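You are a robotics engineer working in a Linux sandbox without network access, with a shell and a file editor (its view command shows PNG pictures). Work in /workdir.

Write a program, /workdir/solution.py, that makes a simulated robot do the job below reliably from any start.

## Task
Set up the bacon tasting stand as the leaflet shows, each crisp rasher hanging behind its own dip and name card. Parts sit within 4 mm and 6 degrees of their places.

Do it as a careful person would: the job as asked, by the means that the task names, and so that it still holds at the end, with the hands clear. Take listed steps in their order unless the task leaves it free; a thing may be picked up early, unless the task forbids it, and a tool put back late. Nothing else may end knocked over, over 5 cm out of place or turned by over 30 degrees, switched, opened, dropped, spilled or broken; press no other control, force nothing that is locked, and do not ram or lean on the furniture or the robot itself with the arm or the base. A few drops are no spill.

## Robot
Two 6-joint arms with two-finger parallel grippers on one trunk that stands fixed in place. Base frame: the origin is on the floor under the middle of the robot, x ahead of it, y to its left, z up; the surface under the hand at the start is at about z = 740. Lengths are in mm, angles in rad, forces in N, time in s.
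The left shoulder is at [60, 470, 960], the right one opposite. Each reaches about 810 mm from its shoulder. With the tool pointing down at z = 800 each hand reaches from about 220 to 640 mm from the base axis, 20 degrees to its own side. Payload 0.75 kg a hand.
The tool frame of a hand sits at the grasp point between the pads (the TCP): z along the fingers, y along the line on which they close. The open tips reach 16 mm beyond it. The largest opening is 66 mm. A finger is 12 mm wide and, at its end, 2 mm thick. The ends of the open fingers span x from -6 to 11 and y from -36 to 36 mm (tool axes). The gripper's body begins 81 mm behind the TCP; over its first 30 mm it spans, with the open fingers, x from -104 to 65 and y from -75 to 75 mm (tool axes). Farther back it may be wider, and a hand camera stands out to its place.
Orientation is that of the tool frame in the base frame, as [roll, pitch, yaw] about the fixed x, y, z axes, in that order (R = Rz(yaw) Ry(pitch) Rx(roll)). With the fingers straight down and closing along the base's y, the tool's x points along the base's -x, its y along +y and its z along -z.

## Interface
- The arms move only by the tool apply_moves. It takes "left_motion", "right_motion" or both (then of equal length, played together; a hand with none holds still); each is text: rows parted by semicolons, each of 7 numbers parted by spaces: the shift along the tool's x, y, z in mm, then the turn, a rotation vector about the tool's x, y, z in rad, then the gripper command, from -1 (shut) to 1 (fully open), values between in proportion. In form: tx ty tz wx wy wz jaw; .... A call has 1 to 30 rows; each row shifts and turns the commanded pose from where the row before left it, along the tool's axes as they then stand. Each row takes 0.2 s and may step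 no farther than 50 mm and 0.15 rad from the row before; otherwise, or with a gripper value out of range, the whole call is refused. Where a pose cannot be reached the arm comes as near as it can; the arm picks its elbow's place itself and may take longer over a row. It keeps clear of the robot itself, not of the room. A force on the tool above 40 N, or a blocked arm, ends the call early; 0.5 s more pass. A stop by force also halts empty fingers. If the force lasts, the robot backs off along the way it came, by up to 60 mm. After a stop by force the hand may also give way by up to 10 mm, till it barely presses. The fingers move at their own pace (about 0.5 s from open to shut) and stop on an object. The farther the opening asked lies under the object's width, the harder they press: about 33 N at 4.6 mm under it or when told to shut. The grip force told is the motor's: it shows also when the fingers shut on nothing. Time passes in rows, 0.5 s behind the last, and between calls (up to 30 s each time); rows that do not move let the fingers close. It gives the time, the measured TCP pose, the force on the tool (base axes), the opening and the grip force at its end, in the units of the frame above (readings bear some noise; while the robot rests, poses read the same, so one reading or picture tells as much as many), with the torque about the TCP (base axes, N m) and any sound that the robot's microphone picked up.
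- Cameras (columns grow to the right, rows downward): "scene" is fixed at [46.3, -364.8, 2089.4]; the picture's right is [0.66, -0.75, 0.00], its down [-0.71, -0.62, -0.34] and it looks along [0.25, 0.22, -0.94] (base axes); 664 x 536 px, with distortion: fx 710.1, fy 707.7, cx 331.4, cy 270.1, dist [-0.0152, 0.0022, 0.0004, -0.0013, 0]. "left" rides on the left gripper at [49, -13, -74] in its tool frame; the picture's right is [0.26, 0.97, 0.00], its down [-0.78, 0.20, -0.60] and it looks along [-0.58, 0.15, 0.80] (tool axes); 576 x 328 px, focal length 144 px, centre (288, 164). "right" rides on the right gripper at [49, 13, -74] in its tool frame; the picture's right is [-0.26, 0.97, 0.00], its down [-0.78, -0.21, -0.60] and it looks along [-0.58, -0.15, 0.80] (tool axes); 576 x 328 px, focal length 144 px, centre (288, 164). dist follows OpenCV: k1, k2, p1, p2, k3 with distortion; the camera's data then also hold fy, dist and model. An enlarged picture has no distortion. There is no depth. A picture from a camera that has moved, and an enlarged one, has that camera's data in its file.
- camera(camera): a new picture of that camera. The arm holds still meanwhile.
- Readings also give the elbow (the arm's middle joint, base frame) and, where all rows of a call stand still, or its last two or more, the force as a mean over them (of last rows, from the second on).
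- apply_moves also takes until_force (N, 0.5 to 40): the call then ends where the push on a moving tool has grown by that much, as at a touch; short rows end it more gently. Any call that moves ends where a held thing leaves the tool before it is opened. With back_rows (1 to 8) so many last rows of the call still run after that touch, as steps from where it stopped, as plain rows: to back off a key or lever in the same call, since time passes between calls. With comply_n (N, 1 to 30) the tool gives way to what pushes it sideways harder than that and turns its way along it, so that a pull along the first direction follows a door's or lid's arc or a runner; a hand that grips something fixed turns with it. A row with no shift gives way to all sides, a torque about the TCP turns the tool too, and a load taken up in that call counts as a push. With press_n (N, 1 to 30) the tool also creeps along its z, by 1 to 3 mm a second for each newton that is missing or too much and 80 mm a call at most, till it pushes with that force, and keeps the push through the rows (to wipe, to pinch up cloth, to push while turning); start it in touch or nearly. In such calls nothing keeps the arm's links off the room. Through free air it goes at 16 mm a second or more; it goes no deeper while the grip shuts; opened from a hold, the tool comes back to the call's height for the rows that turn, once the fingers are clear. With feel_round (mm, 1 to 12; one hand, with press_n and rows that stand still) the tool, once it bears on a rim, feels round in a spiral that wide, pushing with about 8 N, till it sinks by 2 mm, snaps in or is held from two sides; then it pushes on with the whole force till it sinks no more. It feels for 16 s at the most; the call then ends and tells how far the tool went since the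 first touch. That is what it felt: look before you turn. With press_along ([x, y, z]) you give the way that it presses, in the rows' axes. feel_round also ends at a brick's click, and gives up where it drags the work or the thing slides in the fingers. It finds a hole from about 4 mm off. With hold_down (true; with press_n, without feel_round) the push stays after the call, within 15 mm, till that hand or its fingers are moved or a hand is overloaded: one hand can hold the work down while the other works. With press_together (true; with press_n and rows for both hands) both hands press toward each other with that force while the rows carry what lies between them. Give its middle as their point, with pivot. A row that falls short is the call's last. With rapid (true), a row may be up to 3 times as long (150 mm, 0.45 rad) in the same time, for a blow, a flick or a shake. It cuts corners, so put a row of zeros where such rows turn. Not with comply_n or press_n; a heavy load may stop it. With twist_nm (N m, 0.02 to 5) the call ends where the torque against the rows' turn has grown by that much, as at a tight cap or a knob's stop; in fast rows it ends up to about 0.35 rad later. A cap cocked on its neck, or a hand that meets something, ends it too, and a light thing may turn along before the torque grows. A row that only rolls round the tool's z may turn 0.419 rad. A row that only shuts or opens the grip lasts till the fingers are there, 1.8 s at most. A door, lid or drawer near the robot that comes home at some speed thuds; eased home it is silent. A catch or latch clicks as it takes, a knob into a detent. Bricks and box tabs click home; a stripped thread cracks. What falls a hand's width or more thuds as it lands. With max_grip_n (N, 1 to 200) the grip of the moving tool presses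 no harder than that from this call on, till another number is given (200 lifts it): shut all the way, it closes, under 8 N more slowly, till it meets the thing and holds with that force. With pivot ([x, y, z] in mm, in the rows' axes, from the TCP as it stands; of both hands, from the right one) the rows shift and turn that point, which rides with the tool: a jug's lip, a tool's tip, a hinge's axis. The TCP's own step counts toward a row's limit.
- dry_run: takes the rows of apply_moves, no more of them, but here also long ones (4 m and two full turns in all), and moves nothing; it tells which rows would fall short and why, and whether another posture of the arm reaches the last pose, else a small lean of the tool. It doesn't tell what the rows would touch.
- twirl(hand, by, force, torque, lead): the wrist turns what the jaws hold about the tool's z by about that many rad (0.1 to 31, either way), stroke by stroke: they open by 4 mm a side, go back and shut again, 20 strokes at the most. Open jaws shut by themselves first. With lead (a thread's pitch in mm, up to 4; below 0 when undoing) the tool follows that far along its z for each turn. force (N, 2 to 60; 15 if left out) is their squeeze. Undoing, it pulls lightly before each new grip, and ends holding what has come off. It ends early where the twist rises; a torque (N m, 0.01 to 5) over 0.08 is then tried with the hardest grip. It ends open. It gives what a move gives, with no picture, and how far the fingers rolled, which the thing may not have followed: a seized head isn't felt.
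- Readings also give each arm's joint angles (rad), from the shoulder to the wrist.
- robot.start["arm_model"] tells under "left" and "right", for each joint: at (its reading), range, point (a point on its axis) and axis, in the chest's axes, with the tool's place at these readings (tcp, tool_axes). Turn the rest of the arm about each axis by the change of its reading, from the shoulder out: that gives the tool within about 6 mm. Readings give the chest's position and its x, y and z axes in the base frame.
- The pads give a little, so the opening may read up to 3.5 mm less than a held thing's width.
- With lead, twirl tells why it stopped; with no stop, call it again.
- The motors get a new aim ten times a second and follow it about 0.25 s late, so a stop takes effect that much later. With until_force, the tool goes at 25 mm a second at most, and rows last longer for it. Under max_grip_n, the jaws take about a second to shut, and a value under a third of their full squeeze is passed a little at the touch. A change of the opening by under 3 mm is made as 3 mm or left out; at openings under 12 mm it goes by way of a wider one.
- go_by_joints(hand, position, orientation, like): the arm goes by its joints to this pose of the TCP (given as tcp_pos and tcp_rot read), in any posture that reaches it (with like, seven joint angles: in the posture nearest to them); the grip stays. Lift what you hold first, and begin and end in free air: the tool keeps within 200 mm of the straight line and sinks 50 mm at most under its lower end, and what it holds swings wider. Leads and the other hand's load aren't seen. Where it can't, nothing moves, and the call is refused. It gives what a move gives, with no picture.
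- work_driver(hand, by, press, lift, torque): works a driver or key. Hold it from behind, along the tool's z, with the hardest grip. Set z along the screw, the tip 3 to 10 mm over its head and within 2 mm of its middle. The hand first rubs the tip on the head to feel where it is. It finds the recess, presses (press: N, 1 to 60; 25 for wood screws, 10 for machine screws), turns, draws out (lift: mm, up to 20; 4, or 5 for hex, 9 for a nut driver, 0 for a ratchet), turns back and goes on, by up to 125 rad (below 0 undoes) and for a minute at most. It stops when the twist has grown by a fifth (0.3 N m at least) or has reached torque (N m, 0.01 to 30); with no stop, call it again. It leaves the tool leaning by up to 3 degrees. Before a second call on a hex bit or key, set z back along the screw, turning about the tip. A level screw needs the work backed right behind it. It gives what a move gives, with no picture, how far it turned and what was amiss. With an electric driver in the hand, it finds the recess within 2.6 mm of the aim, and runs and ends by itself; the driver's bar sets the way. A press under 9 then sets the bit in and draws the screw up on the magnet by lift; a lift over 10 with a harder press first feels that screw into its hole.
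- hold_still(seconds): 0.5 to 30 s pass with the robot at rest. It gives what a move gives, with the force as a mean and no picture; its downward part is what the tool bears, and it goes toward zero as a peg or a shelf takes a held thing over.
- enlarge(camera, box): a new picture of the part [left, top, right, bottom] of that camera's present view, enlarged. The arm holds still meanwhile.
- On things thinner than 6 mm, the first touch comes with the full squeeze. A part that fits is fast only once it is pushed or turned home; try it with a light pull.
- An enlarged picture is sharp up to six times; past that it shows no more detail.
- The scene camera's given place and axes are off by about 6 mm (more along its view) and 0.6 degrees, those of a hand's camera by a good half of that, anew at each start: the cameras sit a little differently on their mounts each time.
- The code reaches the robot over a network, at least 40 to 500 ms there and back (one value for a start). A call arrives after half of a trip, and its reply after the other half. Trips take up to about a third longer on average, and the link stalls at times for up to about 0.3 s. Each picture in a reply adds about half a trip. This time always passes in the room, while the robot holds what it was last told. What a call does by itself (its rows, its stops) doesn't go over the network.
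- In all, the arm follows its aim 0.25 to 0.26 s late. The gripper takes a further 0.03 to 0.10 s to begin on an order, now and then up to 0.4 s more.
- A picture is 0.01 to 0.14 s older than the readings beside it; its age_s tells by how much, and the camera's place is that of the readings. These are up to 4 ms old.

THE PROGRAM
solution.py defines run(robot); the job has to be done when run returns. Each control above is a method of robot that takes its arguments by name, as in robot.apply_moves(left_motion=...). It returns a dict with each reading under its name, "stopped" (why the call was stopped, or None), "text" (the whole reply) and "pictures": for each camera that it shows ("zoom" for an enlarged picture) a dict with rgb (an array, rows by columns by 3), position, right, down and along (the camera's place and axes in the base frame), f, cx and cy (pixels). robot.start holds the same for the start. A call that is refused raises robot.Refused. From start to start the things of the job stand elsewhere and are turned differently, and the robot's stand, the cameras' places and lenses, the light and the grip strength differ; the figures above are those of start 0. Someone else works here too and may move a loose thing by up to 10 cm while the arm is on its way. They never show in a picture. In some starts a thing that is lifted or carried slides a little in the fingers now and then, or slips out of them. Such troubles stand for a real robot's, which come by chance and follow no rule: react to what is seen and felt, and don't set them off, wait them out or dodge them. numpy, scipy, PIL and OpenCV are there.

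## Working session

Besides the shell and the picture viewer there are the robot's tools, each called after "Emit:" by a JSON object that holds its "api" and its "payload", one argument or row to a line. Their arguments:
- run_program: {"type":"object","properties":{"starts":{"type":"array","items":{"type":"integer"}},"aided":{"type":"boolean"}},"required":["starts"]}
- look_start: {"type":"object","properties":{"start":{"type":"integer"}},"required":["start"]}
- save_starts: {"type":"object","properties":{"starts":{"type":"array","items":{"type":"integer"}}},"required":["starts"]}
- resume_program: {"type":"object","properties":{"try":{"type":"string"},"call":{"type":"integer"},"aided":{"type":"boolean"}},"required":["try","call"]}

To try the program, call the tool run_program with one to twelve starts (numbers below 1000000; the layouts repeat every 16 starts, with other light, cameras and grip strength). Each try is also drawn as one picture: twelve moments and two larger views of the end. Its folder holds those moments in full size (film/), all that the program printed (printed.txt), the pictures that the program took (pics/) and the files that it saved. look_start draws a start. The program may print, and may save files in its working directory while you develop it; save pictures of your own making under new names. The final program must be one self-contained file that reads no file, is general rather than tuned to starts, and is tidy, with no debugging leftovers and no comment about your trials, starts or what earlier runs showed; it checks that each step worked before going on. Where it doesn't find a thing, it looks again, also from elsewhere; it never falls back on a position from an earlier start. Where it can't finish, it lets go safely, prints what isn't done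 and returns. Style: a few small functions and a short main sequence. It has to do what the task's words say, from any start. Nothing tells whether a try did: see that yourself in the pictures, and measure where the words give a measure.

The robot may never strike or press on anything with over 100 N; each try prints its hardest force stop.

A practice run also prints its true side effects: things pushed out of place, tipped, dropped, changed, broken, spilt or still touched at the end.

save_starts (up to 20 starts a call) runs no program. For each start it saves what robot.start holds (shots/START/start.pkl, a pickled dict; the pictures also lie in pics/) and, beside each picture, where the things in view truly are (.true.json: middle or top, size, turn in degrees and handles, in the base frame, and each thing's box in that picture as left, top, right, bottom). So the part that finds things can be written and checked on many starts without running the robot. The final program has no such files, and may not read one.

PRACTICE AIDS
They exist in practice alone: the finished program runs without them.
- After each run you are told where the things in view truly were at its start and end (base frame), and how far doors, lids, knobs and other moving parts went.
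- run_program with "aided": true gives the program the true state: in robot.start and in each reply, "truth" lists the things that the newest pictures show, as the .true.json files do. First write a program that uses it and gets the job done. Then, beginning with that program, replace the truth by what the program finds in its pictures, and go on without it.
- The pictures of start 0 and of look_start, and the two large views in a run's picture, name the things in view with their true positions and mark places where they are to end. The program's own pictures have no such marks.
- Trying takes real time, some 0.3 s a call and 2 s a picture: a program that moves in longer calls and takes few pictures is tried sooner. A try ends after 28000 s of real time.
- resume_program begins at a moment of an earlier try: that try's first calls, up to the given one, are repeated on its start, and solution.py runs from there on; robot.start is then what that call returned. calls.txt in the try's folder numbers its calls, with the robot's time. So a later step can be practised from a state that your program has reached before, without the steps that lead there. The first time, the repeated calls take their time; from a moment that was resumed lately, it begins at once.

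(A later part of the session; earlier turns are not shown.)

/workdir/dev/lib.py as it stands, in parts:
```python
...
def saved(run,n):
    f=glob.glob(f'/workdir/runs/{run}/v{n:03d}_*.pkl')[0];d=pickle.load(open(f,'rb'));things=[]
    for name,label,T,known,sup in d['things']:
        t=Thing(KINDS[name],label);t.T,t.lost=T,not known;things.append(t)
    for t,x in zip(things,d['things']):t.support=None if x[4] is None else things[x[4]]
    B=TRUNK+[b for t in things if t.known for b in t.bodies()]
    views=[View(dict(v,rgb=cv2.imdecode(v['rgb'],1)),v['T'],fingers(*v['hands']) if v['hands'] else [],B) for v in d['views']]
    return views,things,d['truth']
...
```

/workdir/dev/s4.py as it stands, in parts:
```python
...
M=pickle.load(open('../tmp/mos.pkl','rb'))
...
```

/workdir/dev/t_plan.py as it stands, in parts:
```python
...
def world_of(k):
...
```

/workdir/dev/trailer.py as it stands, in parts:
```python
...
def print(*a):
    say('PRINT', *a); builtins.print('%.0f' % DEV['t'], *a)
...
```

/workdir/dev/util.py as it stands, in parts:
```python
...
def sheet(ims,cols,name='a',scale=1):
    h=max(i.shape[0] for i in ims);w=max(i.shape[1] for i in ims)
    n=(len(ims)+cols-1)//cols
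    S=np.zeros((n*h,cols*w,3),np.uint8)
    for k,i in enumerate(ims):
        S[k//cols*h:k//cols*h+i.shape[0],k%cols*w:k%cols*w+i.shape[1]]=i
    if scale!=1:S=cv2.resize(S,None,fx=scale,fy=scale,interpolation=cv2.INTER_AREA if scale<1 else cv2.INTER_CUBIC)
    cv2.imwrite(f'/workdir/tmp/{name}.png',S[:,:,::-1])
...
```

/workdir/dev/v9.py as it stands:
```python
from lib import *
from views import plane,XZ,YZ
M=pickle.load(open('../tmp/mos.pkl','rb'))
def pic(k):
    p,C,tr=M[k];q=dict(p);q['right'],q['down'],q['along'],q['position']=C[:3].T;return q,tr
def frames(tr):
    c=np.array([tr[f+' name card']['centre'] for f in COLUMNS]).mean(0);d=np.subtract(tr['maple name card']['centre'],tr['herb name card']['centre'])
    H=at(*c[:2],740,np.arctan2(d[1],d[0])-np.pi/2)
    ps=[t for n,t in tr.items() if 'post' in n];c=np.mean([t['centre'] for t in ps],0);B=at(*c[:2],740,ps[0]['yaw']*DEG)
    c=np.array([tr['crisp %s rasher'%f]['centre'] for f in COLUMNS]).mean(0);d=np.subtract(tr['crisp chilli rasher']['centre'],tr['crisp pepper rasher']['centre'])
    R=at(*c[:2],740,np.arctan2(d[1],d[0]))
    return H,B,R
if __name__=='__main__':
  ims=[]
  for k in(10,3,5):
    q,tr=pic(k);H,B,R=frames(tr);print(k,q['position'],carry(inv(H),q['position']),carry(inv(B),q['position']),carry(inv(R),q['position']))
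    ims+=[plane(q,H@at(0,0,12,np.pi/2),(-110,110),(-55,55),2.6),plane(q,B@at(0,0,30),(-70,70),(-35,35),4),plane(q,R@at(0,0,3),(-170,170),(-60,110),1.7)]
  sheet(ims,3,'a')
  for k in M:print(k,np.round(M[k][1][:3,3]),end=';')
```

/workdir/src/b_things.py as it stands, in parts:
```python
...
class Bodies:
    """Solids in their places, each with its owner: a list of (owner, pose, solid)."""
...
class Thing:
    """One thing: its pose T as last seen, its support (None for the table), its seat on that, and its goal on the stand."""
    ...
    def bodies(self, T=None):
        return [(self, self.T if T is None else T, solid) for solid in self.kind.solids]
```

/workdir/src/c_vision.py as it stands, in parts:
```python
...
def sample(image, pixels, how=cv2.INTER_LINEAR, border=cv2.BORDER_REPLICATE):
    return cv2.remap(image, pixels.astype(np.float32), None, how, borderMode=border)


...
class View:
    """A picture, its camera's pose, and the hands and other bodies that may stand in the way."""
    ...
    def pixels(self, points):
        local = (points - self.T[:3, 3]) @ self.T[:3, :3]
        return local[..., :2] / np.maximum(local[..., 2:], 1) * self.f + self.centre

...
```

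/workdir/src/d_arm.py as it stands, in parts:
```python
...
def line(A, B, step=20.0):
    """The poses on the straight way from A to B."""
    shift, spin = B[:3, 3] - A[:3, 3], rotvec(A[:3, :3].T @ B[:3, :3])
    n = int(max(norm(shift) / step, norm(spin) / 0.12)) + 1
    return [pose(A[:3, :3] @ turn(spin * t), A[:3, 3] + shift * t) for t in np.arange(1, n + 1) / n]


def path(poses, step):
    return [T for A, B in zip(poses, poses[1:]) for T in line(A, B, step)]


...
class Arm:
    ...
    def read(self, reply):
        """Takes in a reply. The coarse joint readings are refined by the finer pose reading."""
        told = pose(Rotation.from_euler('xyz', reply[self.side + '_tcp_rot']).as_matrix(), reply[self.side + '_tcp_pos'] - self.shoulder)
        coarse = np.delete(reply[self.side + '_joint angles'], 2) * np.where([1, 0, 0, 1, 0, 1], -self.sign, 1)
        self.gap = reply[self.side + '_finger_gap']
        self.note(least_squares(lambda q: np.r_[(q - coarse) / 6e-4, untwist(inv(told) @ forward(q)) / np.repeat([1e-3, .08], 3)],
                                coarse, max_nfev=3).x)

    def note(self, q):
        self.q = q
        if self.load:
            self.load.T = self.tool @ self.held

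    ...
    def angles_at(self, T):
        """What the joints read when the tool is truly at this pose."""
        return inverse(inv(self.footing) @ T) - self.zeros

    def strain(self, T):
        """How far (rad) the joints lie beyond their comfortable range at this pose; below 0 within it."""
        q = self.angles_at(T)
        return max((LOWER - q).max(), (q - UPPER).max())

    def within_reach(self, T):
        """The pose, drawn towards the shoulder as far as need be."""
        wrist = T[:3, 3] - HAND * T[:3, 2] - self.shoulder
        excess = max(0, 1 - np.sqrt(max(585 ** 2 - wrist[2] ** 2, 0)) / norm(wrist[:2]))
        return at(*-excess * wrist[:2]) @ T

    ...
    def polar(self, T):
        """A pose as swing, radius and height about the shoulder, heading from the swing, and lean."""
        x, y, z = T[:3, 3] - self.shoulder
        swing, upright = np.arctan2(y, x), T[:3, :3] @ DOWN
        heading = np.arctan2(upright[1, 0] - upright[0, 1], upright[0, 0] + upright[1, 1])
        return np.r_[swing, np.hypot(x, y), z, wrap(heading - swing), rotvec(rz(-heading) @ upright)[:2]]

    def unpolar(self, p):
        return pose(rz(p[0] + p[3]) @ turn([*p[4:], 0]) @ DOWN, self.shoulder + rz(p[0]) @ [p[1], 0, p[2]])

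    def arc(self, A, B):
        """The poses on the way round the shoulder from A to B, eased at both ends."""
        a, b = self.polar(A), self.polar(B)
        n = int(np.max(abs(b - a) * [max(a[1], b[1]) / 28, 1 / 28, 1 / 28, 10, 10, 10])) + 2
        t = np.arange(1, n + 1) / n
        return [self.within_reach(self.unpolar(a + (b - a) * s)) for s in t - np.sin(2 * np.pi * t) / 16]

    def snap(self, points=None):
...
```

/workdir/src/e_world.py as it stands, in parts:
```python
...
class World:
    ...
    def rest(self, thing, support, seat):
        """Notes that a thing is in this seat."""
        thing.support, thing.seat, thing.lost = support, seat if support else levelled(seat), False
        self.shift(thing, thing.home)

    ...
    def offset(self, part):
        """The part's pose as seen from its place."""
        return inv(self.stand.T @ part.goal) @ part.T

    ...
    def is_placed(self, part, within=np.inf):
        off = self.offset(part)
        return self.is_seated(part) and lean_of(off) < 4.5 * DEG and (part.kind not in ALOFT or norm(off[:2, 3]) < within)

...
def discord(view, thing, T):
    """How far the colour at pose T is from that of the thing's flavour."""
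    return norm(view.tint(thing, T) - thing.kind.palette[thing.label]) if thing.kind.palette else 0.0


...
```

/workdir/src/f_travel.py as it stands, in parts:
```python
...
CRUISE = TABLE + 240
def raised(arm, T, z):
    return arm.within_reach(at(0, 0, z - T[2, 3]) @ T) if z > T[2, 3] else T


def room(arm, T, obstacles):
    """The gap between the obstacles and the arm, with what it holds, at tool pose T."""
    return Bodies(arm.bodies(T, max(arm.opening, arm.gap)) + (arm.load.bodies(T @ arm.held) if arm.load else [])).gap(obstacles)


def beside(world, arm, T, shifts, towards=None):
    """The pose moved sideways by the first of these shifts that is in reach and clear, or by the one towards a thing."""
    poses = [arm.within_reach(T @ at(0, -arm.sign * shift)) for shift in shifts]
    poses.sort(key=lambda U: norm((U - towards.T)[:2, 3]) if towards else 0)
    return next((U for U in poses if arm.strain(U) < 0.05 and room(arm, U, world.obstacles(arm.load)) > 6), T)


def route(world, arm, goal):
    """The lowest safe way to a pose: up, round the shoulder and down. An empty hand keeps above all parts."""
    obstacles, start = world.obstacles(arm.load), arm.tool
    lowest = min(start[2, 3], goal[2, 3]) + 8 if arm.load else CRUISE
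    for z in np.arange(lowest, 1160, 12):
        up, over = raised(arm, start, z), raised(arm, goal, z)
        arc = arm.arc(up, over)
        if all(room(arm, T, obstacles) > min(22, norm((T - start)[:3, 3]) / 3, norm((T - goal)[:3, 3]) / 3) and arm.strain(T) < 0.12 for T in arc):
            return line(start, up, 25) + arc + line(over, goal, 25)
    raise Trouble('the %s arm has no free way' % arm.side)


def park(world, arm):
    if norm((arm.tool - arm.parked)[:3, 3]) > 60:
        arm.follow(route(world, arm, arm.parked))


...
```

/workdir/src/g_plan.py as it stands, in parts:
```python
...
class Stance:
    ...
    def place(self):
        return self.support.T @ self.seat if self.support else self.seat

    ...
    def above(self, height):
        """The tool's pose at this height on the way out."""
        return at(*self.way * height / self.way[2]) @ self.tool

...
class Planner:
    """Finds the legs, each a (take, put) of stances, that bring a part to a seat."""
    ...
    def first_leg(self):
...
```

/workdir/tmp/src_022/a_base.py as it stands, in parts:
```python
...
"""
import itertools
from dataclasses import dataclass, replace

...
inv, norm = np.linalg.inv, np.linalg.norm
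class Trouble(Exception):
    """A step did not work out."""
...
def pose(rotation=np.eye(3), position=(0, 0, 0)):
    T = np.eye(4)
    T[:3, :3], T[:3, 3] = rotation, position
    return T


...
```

```bash
cd /workdir/dev && grep -n "SURVEY\|PRINT" ../runs/025_start2/dev.txt | cut -c1-200 | head -30; cat > k5.py <<'E'
from lib import *
import sys,os
rows=[]
for f in sorted(glob.glob('/workdir/runs/02[2-5]_*/v00[12]_survey.pkl')):
    run=f.split('/')[-2];n=int(os.path.basename(f)[1:4])
    if n==1: continue
    views,things,truth=saved(run,n);v=views[0]
    stand,_,holder,block,rack=things[:5]
    fix=[t for t in things if t.kind not in (CARD,RASHER,POST)]
    v.bodies=Bodies(TRUNK+[b for t in fix if t.known for b in t.bodies()])
    sh=lambda k,T:fit([v],Thing(k),T,ASTRAY,3).share
    print(run,'card: holder',np.array([sh(CARD,holder.T@at(0,y,12)) for y in HOLDER_SLOTS]),'stand',np.array([sh(CARD,stand.T@at(x,SLOT_Y,BOARD)) for x in COLUMNS.values()]),
      'rasher',np.array([sh(RASHER,rack.T@at(x,0,116)) for x in (-93,-31,31,93)]),'post',np.array([sh(POST,block.T@at(x,0,4)) for x in (-27,27)]+[sh(POST,stand.T@at(x,SOCKET_Y,SOCKET_Z)) for x in SOCKETS]))
E
python k5.py
```

```text
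1:  21.4 #8 SURVEY v001_survey lost [] 
30: 247.2 #96 SURVEY v002_survey lost [] 
280: 827.9 #341 PRINT the maple card is not where it was
281: 844.0 #348 SURVEY v033_survey lost [] 
292: 860.3 #352 PRINT the maple card is not where it was
293: 875.5 #358 SURVEY v035_survey lost [] 
304: 892.9 #363 PRINT the maple card is not where it was
305: 907.9 #369 SURVEY v037_survey lost [] 
316: 925.5 #374 PRINT the maple card is not where it was
317: 941.5 #381 SURVEY v039_survey lost [] 
328: 958.0 #385 PRINT the maple card is not where it was
329: 973.1 #391 SURVEY v041_survey lost [] 
340: 989.4 #395 PRINT the maple card is not where it was
341:1004.6 #401 SURVEY v043_survey lost [] 
352:1021.5 #405 PRINT the maple card is not where it was
353:1036.6 #411 SURVEY v045_survey lost [] 
360:1036.6 #411 PRINT gave up on the maple card
361:1036.6 #411 PRINT not done: the first post, the second post, the rail, the maple rasher, the pepper rasher, the chilli rasher, the herb rasher
022_start0 card: holder [0.84 0.81 0.86 0.81] stand [0.6  0.62 0.67 0.74] rasher [0.72 0.58 0.72 0.68] post [0.56 0.78 0.07 0.06]
022_start1 card: holder [0.88 0.82 0.84 0.85] stand [0.58 0.72 0.74 0.7 ] rasher [0.68 0.78 0.78 0.74] post [0.57 0.75 0.09 0.06]
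022_start10 card: holder [0.84 0.86 0.85 0.77] stand [0.77 0.82 0.81 0.79] rasher [0.75 0.75 0.63 0.75] post [0.41 0.75 0.1  0.14]
022_start11 card: holder [0.88 0.77 0.84 0.73] stand [0.7  0.62 0.78 0.8 ] rasher [0.88 0.76 0.67 0.75] post [0.56 0.53 0.11 0.14]
022_start13 card: holder [0.81 0.87 0.87 0.81] stand [0.17 0.27 0.5  0.14] rasher [0.73 0.57 0.65 0.76] post [0.86 0.86 0.3  0.03]
022_start2 card: holder [0.9  0.78 0.85 0.76] stand [0.55 0.62 0.69 0.68] rasher [0.72 0.72 0.67 0.66] post [0.35 0.78 0.04 0.12]
022_start3 card: holder [0.89 0.79 0.82 0.7 ] stand [0.81 0.78 0.77 0.78] rasher [0.65 0.57 0.49 0.73] post [0.47 0.65 0.18 0.1 ]
022_start4 card: holder [0.9  0.78 0.82 0.78] stand [0.65 0.86 0.81 0.8 ] rasher [0.7  0.7  0.69 0.73] post [0.51 0.76 0.09 0.14]
022_start5 card: holder [0.84 0.85 0.85 0.84] stand [0.16 0.72 0.74 0.68] rasher [0.73 0.73 0.73 0.76] post [0.42 0.76 0.04 0.19]
022_start6 card: holder [0.9  0.82 0.85 0.78] stand [0.6  0.74 0.73 0.76] rasher [0.79 0.73 0.56 0.67] post [0.39 0.7  0.04 0.02]
022_start7 card: holder [0.85 0.77 0.86 0.75] stand [0.56 0.49 0.56 0.63] rasher [0.72 0.68 0.7  0.71] post [0.67 0.67 0.03 0.18]
022_start8 card: holder [0.84 0.82 0.86 0.81] stand [0.68 0.66 0.65 0.73] rasher [0.73 0.77 0.79 0.75] post [0.53 0.61 0.15 0.13]
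023_start2 card: holder [0.75 0.78 0.86 0.76] stand [0.58 0.56 0.69 0.64] rasher [0.69 0.75 0.74 0.63] post [0.37 0.75 0.04 0.12]
023_start8 card: holder [0.86 0.85 0.86 0.78] stand [0.7  0.64 0.64 0.74] rasher [0.7  0.77 0.8  0.77] post [0.53 0.63 0.15 0.14]
025_start14 card: holder [0.85 0.82 0.85 0.79] stand [0.71 0.77 0.79 0.81] rasher [0.75 0.75 0.73 0.7 ] post [0.43 0.61 0.1  0.14]
025_start15 card: holder [0.81 0.82 0.85 0.79] stand [0.8  0.73 0.73 0.59] rasher [0.65 0.71 0.73 0.71] post [0.61 0.75 0.05 0.05]
025_start2 card: holder [0.72 0.78 0.85 0.74] stand [0.58 0.59 0.68 0.65] rasher [0.73 0.75 0.74 0.63] post [0.39 0.76 0.04 0.1 ]
025_start8 card: holder [0.85 0.82 0.86 0.78] stand [0.67 0.66 0.64 0.73] rasher [0.7  0.77 0.8  0.77] post [0.53 0.61 0.17 0.14]
```

```bash
cd /workdir/dev && cat > k5.py <<'E'
from lib import *
import sys,os
for f in sorted(glob.glob('/workdir/runs/02[2-5]_*/v002_survey.pkl')):
    run=f.split('/')[-2];n=2
    views,things,truth=saved(run,n);v=views[0]
    stand,_,holder,block,rack=things[:5]
    fix=[t for t in things if t.kind not in (CARD,RASHER,POST)]
    v.bodies=Bodies(TRUNK+[b for t in fix if t.known for b in t.bodies()])
    cards=[t for t in things if t.kind is CARD];out=[]
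    for c in cards:
        tr=[t for t in truth if t['name']==c.label+' name card'][0]
        seats=[holder.T@at(0,y,12) for y in HOLDER_SLOTS];seats.sort(key=lambda T:norm(T[:2,3]-tr['centre'][:2]))
        seats+=[stand.T@at(x,SLOT_Y,BOARD) for x in COLUMNS.values()]
        F=[fit([v],Thing(CARD),T,ASTRAY,3) for T in seats];d=np.array([discord(v,c,x.T) for x in F])
        G=[fit([v],c,T,CARD.slack,3) for T in seats];e=np.array([discord(v,c,x.T) for x in G]);s=np.array([x.share for x in G])
        out.append('%.2f/%.2f/%.2f %.2f/%.2f/%.2f s%.2f/%.2f/%.2f'%(d[0],d[1:4].min(),d[4:].min(),e[0],e[1:4].min(),e[4:].min(),s[0],s[1:4].max(),s[4:].max()))
    print(run[2:],' | '.join(out))
E
python k5.py
```

```text
2_start0 0.01/0.37/0.12 0.10/0.36/0.14 s0.86/0.81/0.60 | 0.01/0.23/0.70 0.01/0.23/0.58 s0.88/0.88/0.70 | 0.01/0.34/0.48 0.03/0.34/0.19 s0.88/0.86/0.62 | 0.01/0.23/0.61 0.03/0.22/0.30 s0.88/0.88/0.11
2_start1 0.08/0.40/0.02 0.02/0.40/0.05 s0.86/0.78/0.63 | 0.04/0.19/0.48 0.03/0.19/0.47 s0.86/0.88/0.62 | 0.05/0.30/0.30 0.02/0.32/0.21 s0.86/0.84/0.75 | 0.03/0.23/0.40 0.02/0.23/0.19 s0.88/0.86/0.82
2_start10 0.15/0.38/0.32 0.20/0.38/0.17 s0.84/0.82/0.62 | 0.03/0.20/0.22 0.03/0.22/0.20 s0.86/0.85/0.82 | 0.03/0.24/0.19 0.01/0.26/0.19 s0.86/0.85/0.81 | 0.02/0.20/0.22 0.08/0.20/0.21 s0.90/0.86/0.86
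2_start11 0.10/0.37/0.36 0.09/0.34/0.06 s0.86/0.81/0.63 | 0.01/0.19/0.17 0.01/0.20/0.16 s0.84/0.85/0.82 | 0.02/0.29/0.20 0.04/0.32/0.19 s0.85/0.84/0.79 | 0.03/0.21/0.20 0.07/0.21/0.20 s0.84/0.84/0.75
2_start13 0.02/0.37/0.27 0.03/0.37/0.23 s0.89/0.87/0.40 | 0.03/0.20/0.21 0.03/0.20/0.19 s0.89/0.85/0.18 | 0.01/0.35/0.16 0.00/0.35/0.16 s0.89/0.87/0.19 | 0.03/0.23/0.24 0.03/0.23/0.24 s0.89/0.87/0.04
2_start2 0.18/0.42/0.10 0.02/0.39/0.05 s0.85/0.77/0.60 | 0.02/0.16/0.65 0.02/0.16/0.55 s0.85/0.92/0.67 | 0.08/0.23/0.47 0.03/0.34/0.23 s0.86/0.82/0.78 | 0.06/0.23/0.54 0.01/0.23/0.20 s0.84/0.86/0.79
2_start3 0.16/0.39/0.40 0.06/0.35/0.17 s0.84/0.70/0.89 | 0.01/0.18/0.14 0.01/0.20/0.15 s0.82/0.89/0.82 | 0.05/0.24/0.19 0.02/0.27/0.19 s0.86/0.78/0.71 | 0.04/0.21/0.20 0.09/0.21/0.21 s0.82/0.82/0.68
2_start4 0.23/0.41/0.37 0.10/0.34/0.23 s0.85/0.68/0.60 | 0.01/0.21/0.17 0.00/0.22/0.17 s0.82/0.90/0.81 | 0.08/0.20/0.20 0.05/0.22/0.20 s0.85/0.78/0.81 | 0.02/0.23/0.20 0.14/0.22/0.19 s0.88/0.82/0.79
2_start5 0.06/0.36/0.04 0.06/0.34/0.13 s0.86/0.74/0.62 | 0.01/0.19/0.34 0.01/0.19/0.30 s0.86/0.88/0.57 | 0.01/0.32/0.18 0.03/0.33/0.17 s0.86/0.85/0.75 | 0.04/0.22/0.31 0.03/0.21/0.21 s0.88/0.86/0.75
2_start6 0.09/0.36/0.08 0.12/0.35/0.12 s0.85/0.70/0.66 | 0.02/0.22/0.50 0.02/0.23/0.53 s0.86/0.92/0.53 | 0.01/0.29/0.33 0.04/0.32/0.18 s0.86/0.85/0.47 | 0.05/0.21/0.41 0.08/0.21/0.31 s0.88/0.86/0.18
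2_start7 0.07/0.37/0.09 0.08/0.35/0.22 s0.86/0.77/0.59 | 0.01/0.21/0.67 0.01/0.21/0.58 s0.88/0.88/0.67 | 0.01/0.31/0.46 0.03/0.33/0.51 s0.86/0.85/0.51 | 0.01/0.22/0.57 0.02/0.22/0.20 s0.88/0.89/0.56
2_start8 0.10/0.38/0.34 0.02/0.36/0.35 s0.86/0.84/0.15 | 0.01/0.18/0.19 0.01/0.19/0.15 s0.86/0.86/0.63 | 0.03/0.28/0.16 0.00/0.30/0.16 s0.86/0.85/0.56 | 0.04/0.23/0.22 0.01/0.22/0.22 s0.88/0.86/0.08
3_start2 0.13/0.42/0.11 0.01/0.38/0.05 s0.86/0.77/0.62 | 0.01/0.16/0.65 0.01/0.16/0.55 s0.84/0.90/0.67 | 0.08/0.34/0.47 0.03/0.34/0.23 s0.86/0.81/0.77 | 0.06/0.23/0.54 0.01/0.23/0.20 s0.85/0.85/0.79
3_start8 0.10/0.38/0.34 0.03/0.36/0.35 s0.86/0.82/0.14 | 0.01/0.18/0.19 0.01/0.19/0.17 s0.88/0.88/0.64 | 0.03/0.29/0.16 0.01/0.34/0.16 s0.88/0.81/0.58 | 0.04/0.23/0.22 0.01/0.22/0.21 s0.88/0.89/0.07
5_start14 0.10/0.38/0.35 0.13/0.35/0.14 s0.82/0.74/0.56 | 0.00/0.16/0.16 0.00/0.16/0.16 s0.86/0.85/0.81 | 0.02/0.28/0.19 0.02/0.29/0.19 s0.85/0.84/0.79 | 0.07/0.22/0.20 0.03/0.22/0.20 s0.86/0.88/0.81
5_start15 0.06/0.39/0.03 0.03/0.38/0.04 s0.86/0.84/0.66 | 0.03/0.19/0.21 0.03/0.19/0.16 s0.88/0.84/0.53 | 0.03/0.31/0.18 0.01/0.33/0.17 s0.88/0.82/0.68 | 0.04/0.23/0.23 0.04/0.23/0.21 s0.88/0.88/0.70
5_start2 0.13/0.42/0.10 0.01/0.38/0.05 s0.85/0.77/0.60 | 0.01/0.16/0.64 0.01/0.16/0.53 s0.85/0.90/0.66 | 0.08/0.34/0.46 0.03/0.34/0.23 s0.88/0.81/0.78 | 0.06/0.23/0.53 0.01/0.23/0.20 s0.85/0.85/0.79
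5_start8 0.10/0.39/0.34 0.03/0.36/0.35 s0.86/0.79/0.14 | 0.01/0.18/0.19 0.01/0.19/0.17 s0.86/0.88/0.64 | 0.03/0.29/0.16 0.01/0.31/0.16 s0.88/0.84/0.56 | 0.04/0.23/0.22 0.02/0.22/0.22 s0.88/0.89/0.07
```

```bash
cd /workdir && python - <<'E'
import re
def sub(f,a,b):
    s=open(f).read(); assert s.count(a)==1,(f,a,s.count(a)); open(f,'w').write(s.replace(a,b))
sub('src/a_base.py',"import itertools\n","import functools\nimport itertools\n")
sub('src/d_arm.py','''    def arc(self, A, B):
        """The poses on the way round the shoulder from A to B, eased at both ends."""
        a, b = self.polar(A), self.polar(B)
        n = int(np.max(abs(b - a) * [max(a[1], b[1]) / 28, 1 / 28, 1 / 28, 10, 10, 10])) + 2
        t = np.arange(1, n + 1) / n
        return [self.within_reach(self.unpolar(a + (b - a) * s)) for s in t - np.sin(2 * np.pi * t) / 16]
''','''    def arc(self, A, B, step, bulge):
        """The poses on the way round the shoulder from A to B, eased at both ends and bowed outwards by the bulge."""
        a, b = self.polar(A), self.polar(B)
        t = np.linspace(0, 1, int((np.max(abs(b - a) * [max(a[1], b[1]), 1, 1, 280, 280, 280]) + abs(bulge)) / step) + 3)
        return [self.within_reach(self.unpolar(a + (b - a) * s + bulge * np.sin(np.pi * s) * np.eye(6)[1]))
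                for s in t - np.sin(2 * np.pi * t) / 16]
''')
s=open('src/f_travel.py').read()
a=s.index('def route(');b=s.index('def park(')
s=s[:a]+'''def climb(arm, arc, obstacles, step):
    """The poses of an arc, lifted no more than it takes to pass the obstacles; an empty hand keeps above all parts."""
    @functools.cache
    def tight(i, z):
        T = raised(arm, arc[i], z)
        return arm.strain(T) > 0.12 or room(arm, T, obstacles) < min(22, *(norm((T - end)[:3, 3]) / 3 for end in (arc[0], arc[-1])))
    places, heights = np.arange(len(arc)), np.array([max(T[2, 3], 0 if arm.load else CRUISE) for T in arc])
    while heights.max() < 1160:
        lifts = 12 * np.array(list(map(tight, places, heights)))
        if not lifts.any():
            return [raised(arm, T, z) for T, z in zip(arc, heights)]
        heights = np.max(heights + lifts - 2 * step * abs(places[:, None] - places), 1)
    return None


def route(world, arm, goal):
    """A safe way to a pose. A load is carried gently, and round tall things rather than over them."""
    step, bulges = (16, (0, 60, -60, 120, -120)) if arm.load else (28, [0])
    obstacles, start = world.obstacles(arm.load), arm.tool
    ways = [way for bulge in bulges if (way := climb(arm, arm.arc(start, goal, step, bulge), obstacles, step))]
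    if not ways:
        raise Trouble('the %s arm has no free way' % arm.side)
    low = min(start[2, 3], goal[2, 3]) - 30
    way = min(ways, key=lambda way: sum((T[2, 3] - low) ** 2 for T in way))
    return line(start, way[0], step) + path(way, 1.5 * step) + line(way[-1], goal, step)


'''+s[b:]
open('src/f_travel.py','w').write(s)
E
cat dev/t_plan.py; sed -n 1,60p dev/s4.py
```

```text
from s4 import *
import sys,json,os
class Rob:
    def __init__(s,k):s.start=pickle.load(open(f'../shots/{k}/start.pkl','rb'))
def world_of(k):
    w=World(Rob(k));L=truth_things(k)
    for t in w.things:
        if t.kind is LEAFLET:t.T=pickle.load(open('../tmp/leaf%d.pkl'%k,'rb'))
        else:
            u=[u for u in L if u.kind is t.kind and (u.label==t.label or t.kind is POST)][0];L.remove(u);t.T=u.T
        t.lost=False
    for t in w.things:
        if t.support:t.seat=inv(t.support.T)@t.T
        else:t.seat=t.T
    return w
if __name__=='__main__':
  for k in map(int,sys.argv[1:]):
    w=world_of(k);msg='';t0=time.time()
    for step in w.steps:
        queue=list(step);fails=0
        queue.sort(key=lambda p:-norm((w.stand.T@p.goal)[:2,3]-p.T[:2,3]))
        while queue and fails<6:
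            p=queue.pop(0)
            try:
                m=''
                for leg in range(3):
                    a,b=Planner(w,p).first_leg();w.rest(p,b.support,b.seat)
                    m+=' %s%d%s(%.0f+%.0f)'%(a.arm.side[0].upper(),round(np.arccos(-a.grasp[2,2])/DEG),''.join('~%.0f'%(lean_of(s.posture)/DEG) for s in (a,b)) if lean_of(a.posture)+lean_of(b.posture)>.01 else '',a.cost,b.cost)
                    if w.is_placed(p):break
                msg+=' |'+p.label[:2]+m
            except Trouble as e:msg+=' | NO '+p.label;queue.append(p);fails+=1
        msg+=' ##'
    print(k,'%.0fs'%(time.time()-t0),msg.rstrip(),flush=True)
from lib import *
M=pickle.load(open('../tmp/mos.pkl','rb'))
from v9 import frames
def P(t,dz=0): return at(*t['centre'][:2],t['foot_top_z'][0]+dz,t['yaw']*DEG)
NAMES={CUP:dict(maple='mustard cup',pepper='barbecue sauce cup',chilli='ketchup cup',herb='herb dip cup'),CARD:{f:f+' name card' for f in COLUMNS},RASHER:{f:'crisp %s rasher'%f for f in COLUMNS}}
def TT(kind,label,T):
    t=Thing(kind,label);t.T=T;t.lost=False;return t
def truth_things(k):
    tr=M[k][2];H,B,R=frames(tr);L=[TT(STAND,'',P(tr['walnut tasting stand'])),TT(HOLDER,'',H),TT(BLOCK,'',B),TT(RACK,'',R),TT(RAIL,'',P(tr['bacon rail']))]
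    for kind,N in NAMES.items():L+=[TT(kind,f,P(tr[n],85*(kind is RASHER))) for f,n in N.items() if n in tr]
    return L+[TT(POST,'',P(t)) for n,t in tr.items() if 'post' in n]
if __name__=='__main__':
  res={};ims=[]
  for k in M:
    L=truth_things(k);v=View(M[k][0],M[k][1],[b for t in L for b in t.bodies()])
    for t in L:
        if t.kind is STAND:continue
        sh,T=fit([v],t,t.T,(.5,.5,1.5,2,2,.7),2.5);d=(inv(t.T)@T)[:3,3]
        res.setdefault((t.kind.name,t.label),[]).append(np.r_[sh,d,v.tint(t,T) if t.kind.palette else [0]*3])
        if t.kind in(RASHER,CARD) and k in(0,13,10) and t.label in('pepper','maple'):ims.append(crop(v,t,T,(280,280)))
  for n,r in res.items():
    r=np.array(r);print(n,'share %.2f %.2f'%(r[:,0].min(),r[:,0].mean()),r[:,1:4].mean(0),r[:,1:4].std(0),'tint',r[:,4:].min(0),r[:,4:].mean(0),r[:,4:].max(0))
  sheet(ims,6)
```

```bash
cd /workdir/dev && cat > t_route.py <<'E'
from t_plan import *
for k in map(int,sys.argv[2:]):
    w=world_of(k)
    for step in w.steps[:int(sys.argv[1])]:
        queue=sorted(step,key=lambda p:-norm(w.offset(p)[:2,3]));fails=0
        while queue and fails<6:
            p=queue.pop(0)
            try:
                for leg in range(3):
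                    a,b=Planner(w,p).first_leg();arm=a.arm
                    arm.load,arm.held,p.support=p,inv(a.grasp),None;arm.opening=0;arm.gap=p.kind.width
                    arm.note(arm.angles_at(a.above(p.kind.lift)))
                    goal=beside(w,arm,b.above(p.kind.lift),p.kind.asides[1],b.support if p.kind is POST else None)
                    t0=time.time();way=route(w,arm,goal);t1=time.time()-t0
                    ob=w.obstacles(p);fine=path([arm.tool]+way,4);r=np.array([room(arm,T,ob) for T in fine]);d=np.array([min(norm((T-e)[:3,3]) for e in (arm.tool,goal)) for T in fine])
                    P=np.array([(T@arm.held)[:3,3] for T in way]);s=np.r_[0,np.cumsum(norm(np.diff(P,axis=0),axis=1))]
                    print(k,p.label[:2],p.kind.name,arm.side[0],a.place[:2,3].round(),b.place[:2,3].round(),'n',len(way),'cpu %.1f'%t1,'room %.0f %.0f'%(r.min(),r[d>60].min() if (d>60).any() else 99),'h',np.interp(np.arange(0,s[-1],40),s,P[:,2]-TABLE).astype(int),flush=True)
                    arm.load=None;w.rest(p,b.support,b.seat)
                    if w.is_placed(p):break
            except Trouble as e:print(k,e);queue.append(p);fails+=1
E
(python t_route.py 1 0 1 2 3 4 5 6 > ../tmp/r1.txt &  python t_route.py 1 7 8 9 10 11 12 > ../tmp/r2.txt; wait); cat ../tmp/r1.txt ../tmp/r2.txt | sed 's/  */ /g; s/\[ /[/g; s/\.//g'
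```

```text
0 he cup l [528 303] [290 0] n 37 cpu 05 room 5 17 h [28 28 40 57 88 83 64 80 65 65 53 53 53 32]
0 he cup r [290 0] [414 -206] n 22 cpu 02 room 7 24 h [29 47 55 56 57 58 36]
0 ch cup l [333 298] [409 -126] n 34 cpu 03 room 14 18 h [29 29 65 83 78 79 79 68 69 50 46 47 44 36]
0 pe cup l [358 374] [403 -46] n 32 cpu 03 room 13 20 h [29 31 64 66 76 80 81 81 63 59 50 44 36]
0 ma cup l [435 298] [398 34] n 23 cpu 02 room 11 13 h [29 39 75 79 81 81 59 46 36]
1 he cup l [692 363] [260 -90] n 48 cpu 08 room 15 20 h [28 28 49 64 64 40 52 42 65 65 65 54 53 53 53 53 41 33 29]
1 he cup r [260 -90] [462 -197] n 18 cpu 02 room 10 24 h [29 30 43 56 58 47 36]
1 ch cup l [423 333] [472 -117] n 35 cpu 05 room 12 12 h [29 32 67 78 79 80 59 45 61 49 54 47 48 36]
1 pe cup l [345 274] [482 -38] n 38 cpu 06 room 14 15 h [29 38 73 91 102 91 62 53 59 68 45 47 36]
1 ma cup l [702 236] [492 42] n 25 cpu 04 room 9 16 h [29 52 54 34 32 54 59 59 45]
2 ch cup l [623 286] [441 -117] n 35 cpu 04 room 11 18 h [29 42 66 66 67 68 42 39 46 46 47 48 36]
2 he cup l [649 119] [260 -120] n 36 cpu 04 room 12 19 h [29 29 29 36 53 53 53 67 77 70 53 45 29]
2 he cup r [260 -120] [448 -197] n 17 cpu 02 room 10 22 h [29 30 52 57 70 45]
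2 pe cup l [644 202] [434 -37] n 24 cpu 02 room 14 17 h [29 29 30 31 42 45 46 42 36]
2 ma cup l [437 320] [427 42] n 24 cpu 04 room 13 19 h [29 40 76 79 80 82 62 57 36]
3 he cup l [471 276] [260 30] n 28 cpu 06 room 10 17 h [29 29 55 89 89 89 89 78 53 41]
3 he cup r [260 30] [353 -254] n 23 cpu 03 room 10 20 h [29 43 54 55 56 57 58 41 36]
3 ch cup l [320 304] [361 -175] n 43 cpu 07 room 14 19 h [29 29 37 66 78 78 79 79 69 68 61 45 46 47 48 36]
3 pe cup l [622 203] [369 -95] n 30 cpu 04 room 14 21 h [29 29 41 43 44 44 66 58 49 47 36]
3 ma cup l [716 153] [378 -15] n 38 cpu 04 room 12 15 h [29 34 54 90 79 46 45 73 80 67 58 59 36]
4 ch cup l [237 286] [410 -28] n 58 cpu 09 room 12 18 h [29 37 75 112 150 186 198 168 133 100 79 80 54 63 58 35]
4 ch cup r [410 -28] [410 -188] n 13 cpu 01 room 15 24 h [37 43 49 38 37]
4 pe cup l [567 295] [410 -108] n 38 cpu 03 room 14 19 h [29 29 30 30 41 53 32 33 35 58 54 47 44 36]
4 ma cup l [432 279] [410 -28] n 25 cpu 03 room 13 18 h [29 30 50 79 80 81 81 59 44 36]
4 he cup r [566 -77] [410 -268] n 24 cpu 02 room 14 17 h [29 31 45 46 47 71 46 36]
5 he cup l [581 260] [320 0] n 32 cpu 04 room 13 18 h [41 79 99 70 70 89 85 65 58 53 53 51 29]
5 he cup r [320 0] [461 -192] n 21 cpu 01 room 11 24 h [29 38 55 56 57 59 36]
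5 ch cup l [340 294] [456 -112] n 45 cpu 05 room 10 14 h [43 83 115 117 147 119 95 78 79 68 68 61 45 46 47 36]
5 pe cup l [659 304] [450 -32] n 38 cpu 04 room 14 17 h [29 29 37 59 40 59 33 53 76 62 58 51 40 36]
5 ma cup l [456 317] [445 48] n 23 cpu 02 room 13 16 h [29 39 75 79 81 82 58 47 36]
6 he cup l [655 142] [320 -60] n 33 cpu 05 room 7 20 h [29 29 41 41 41 45 65 62 53 53 49 29]
6 he cup r [320 -60] [409 -360] n 25 cpu 02 room 14 21 h [29 29 54 55 56 57 58 54 36]
6 ch cup l [248 202] [350 0] n 48 cpu 07 room 12 14 h [29 29 55 89 89 89 70 32 29 29]
6 ch cup r [350 0] [427 -282] n 22 cpu 02 room 14 23 h [29 34 54 55 56 57 59 35]
6 pe cup l [460 199] [350 0] n 30 cpu 04 room 11 22 h [29 29 29 29 47 65 87 99 66 33]
6 pe cup r [350 0] [445 -204] n 18 cpu 01 room 13 22 h [29 35 55 56 58 47 36]
6 ma cup r [322 95] [463 -126] n 20 cpu 02 room 10 17 h [29 30 43 32 45 58 50 36]
7 ch cup l [530 313] [260 -30] n 35 cpu 05 room 14 22 h [29 49 85 89 89 89 80 54 53 53 53 41 29]
7 ch cup r [260 -30] [455 -144] n 18 cpu 01 room 11 20 h [28 30 43 56 58 47 36]
7 he cup l [645 119] [260 -120] n 34 cpu 03 room 12 21 h [28 28 42 52 64 52 53 53 53 53 51 41 29]
7 he cup r [260 -120] [455 -224] n 19 cpu 02 room 10 19 h [29 30 43 57 61 51 36]
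7 ma cup l [304 321] [455 16] n 33 cpu 05 room 14 14 h [29 54 91 114 114 115 101 80 51 46 49 36]
7 pe cup l [645 209] [455 -64] n 29 cpu 02 room 14 18 h [28 29 30 31 32 45 46 47 47 36]
8 ma cup l [482 290] [320 0] n 33 cpu 04 room 13 19 h [29 29 44 80 89 89 89 84 54 65 49 29]
8 ma cup r [320 0] [566 -278] n 35 cpu 02 room 14 19 h [29 29 30 30 31 32 35 46 47 48 36]
8 ch cup l [336 262] [320 0] n 34 cpu 05 room 12 17 h [39 75 107 125 110 89 89 87 58 65 60 30]
8 ch cup r [320 0] [524 -123] n 23 cpu 01 room 14 20 h [29 30 31 44 46 47 36]
8 he cup l [722 253] [504 -46] n 29 cpu 02 room 9 20 h [29 29 34 67 67 68 69 46 59 58 37]
8 pe cup l [654 101] [320 0] n 36 cpu 05 room 8 18 h [29 29 29 52 53 77 77 77 71 65 55 29]
8 pe cup r [320 0] [545 -201] n 30 cpu 02 room 14 21 h [29 29 37 43 42 33 46 47 48 36]
9 he cup l [382 345] [260 30] n 39 cpu 08 room 11 17 h [29 37 65 65 65 65 79 48 34 53 53 53 53 40 29]
9 he cup r [260 30] [430 -235] n 25 cpu 03 room 14 23 h [29 29 42 55 56 57 58 53 36]
9 pe cup l [543 357] [438 -75] n 36 cpu 05 room 14 14 h [29 29 42 78 79 80 80 50 55 58 59 47 36]
9 ch cup l [435 265] [260 30] n 29 cpu 05 room 14 22 h [29 29 46 56 30 53 53 53 51 33 29]
9 ch cup r [260 30] [434 -155] n 24 cpu 03 room 11 22 h [29 29 42 43 49 58 47 36]
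9 ma cup l [605 22] [442 4] n 19 cpu 01 room 14 22 h [29 31 45 46 40 36]
10 he cup l [663 250] [290 -90] n 39 cpu 04 room 12 19 h [29 45 82 89 89 82 65 65 53 53 53 53 53 41 29]
10 he cup r [290 -90] [480 -189] n 17 cpu 01 room 10 24 h [28 30 53 57 58 45]
10 ch cup l [561 288] [477 -109] n 41 cpu 04 room 14 18 h [29 35 72 85 78 78 46 43 44 33 41 46 47 47 36]
10 ma cup l [452 319] [472 51] n 23 cpu 04 room 9 20 h [29 30 62 87 80 81 83 53 36]
10 pe cup r [656 -136] [475 -29] n 17 cpu 01 room 14 22 h [29 30 55 44 46 35]
11 he cup l [338 248] [260 0] n 26 cpu 06 room 14 18 h [29 29 53 88 89 89 89 66 42 29]
11 he cup r [260 0] [379 -284] n 24 cpu 03 room 7 23 h [28 35 54 55 56 57 58 49 36]
11 ch cup l [250 214] [260 0] n 53 cpu 15 room 8 20 h [29 66 89 91 125 107 89 77 53 53 33]
11 ch cup r [260 0] [384 -204] n 20 cpu 03 room 7 21 h [28 35 55 56 57 57 36]
11 ma cup l [648 195] [395 -44] n 28 cpu 04 room 11 22 h [29 29 30 31 33 45 66 58 59 36]
11 pe cup l [488 204] [390 -124] n 33 cpu 05 room 14 22 h [29 29 30 30 32 43 44 45 46 47 47 36]
12 he cup r [346 120] [423 -334] n 36 cpu 08 room 10 14 h [29 54 88 78 78 77 55 44 45 45 46 47 47 36]
12 ch cup l [239 157] [290 90] n 39 cpu 09 room 9 16 h [29 41 71 85 54]
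12 ch cup r [290 90] [427 -254] n 38 cpu 07 room 12 15 h [28 58 96 111 79 79 80 66 62 61 46 47 47 36]
12 pe cup l [404 206] [290 90] n 14 cpu 02 room 18 29 h [29 29 29 29 29]
12 pe cup r [290 90] [431 -174] n 28 cpu 07 room 10 16 h [28 42 78 79 80 81 72 47 47 42 36]
12 ma cup l [588 71] [435 -95] n 25 cpu 03 room 11 18 h [29 30 31 52 65 58 59 36]
```

```bash
cd /workdir/dev && cat > c2.py <<'E'
from s4 import *
ims=[]
for k in M:
    v=View(M[k][0],M[k][1]);X,Y=np.meshgrid(np.arange(800,100,-2.),np.arange(560,-760,-2.),indexing='ij')
    P=np.stack([X,Y,0*X+TABLE],-1);im=gam(np.clip(sample(v.rgb,v.pixels(P),border=cv2.BORDER_CONSTANT),0,255))
    for x in (200,260): cv2.line(im,(0,(800-x)//2),(660,(800-x)//2),(255,0,255) if x==260 else (0,255,255),1)
    cv2.putText(im,str(k),(5,25),0,.8,(255,255,0),2);ims.append(im)
sheet(ims,3,scale=.85)
E
python c2.py
```

```text
(no output)
```

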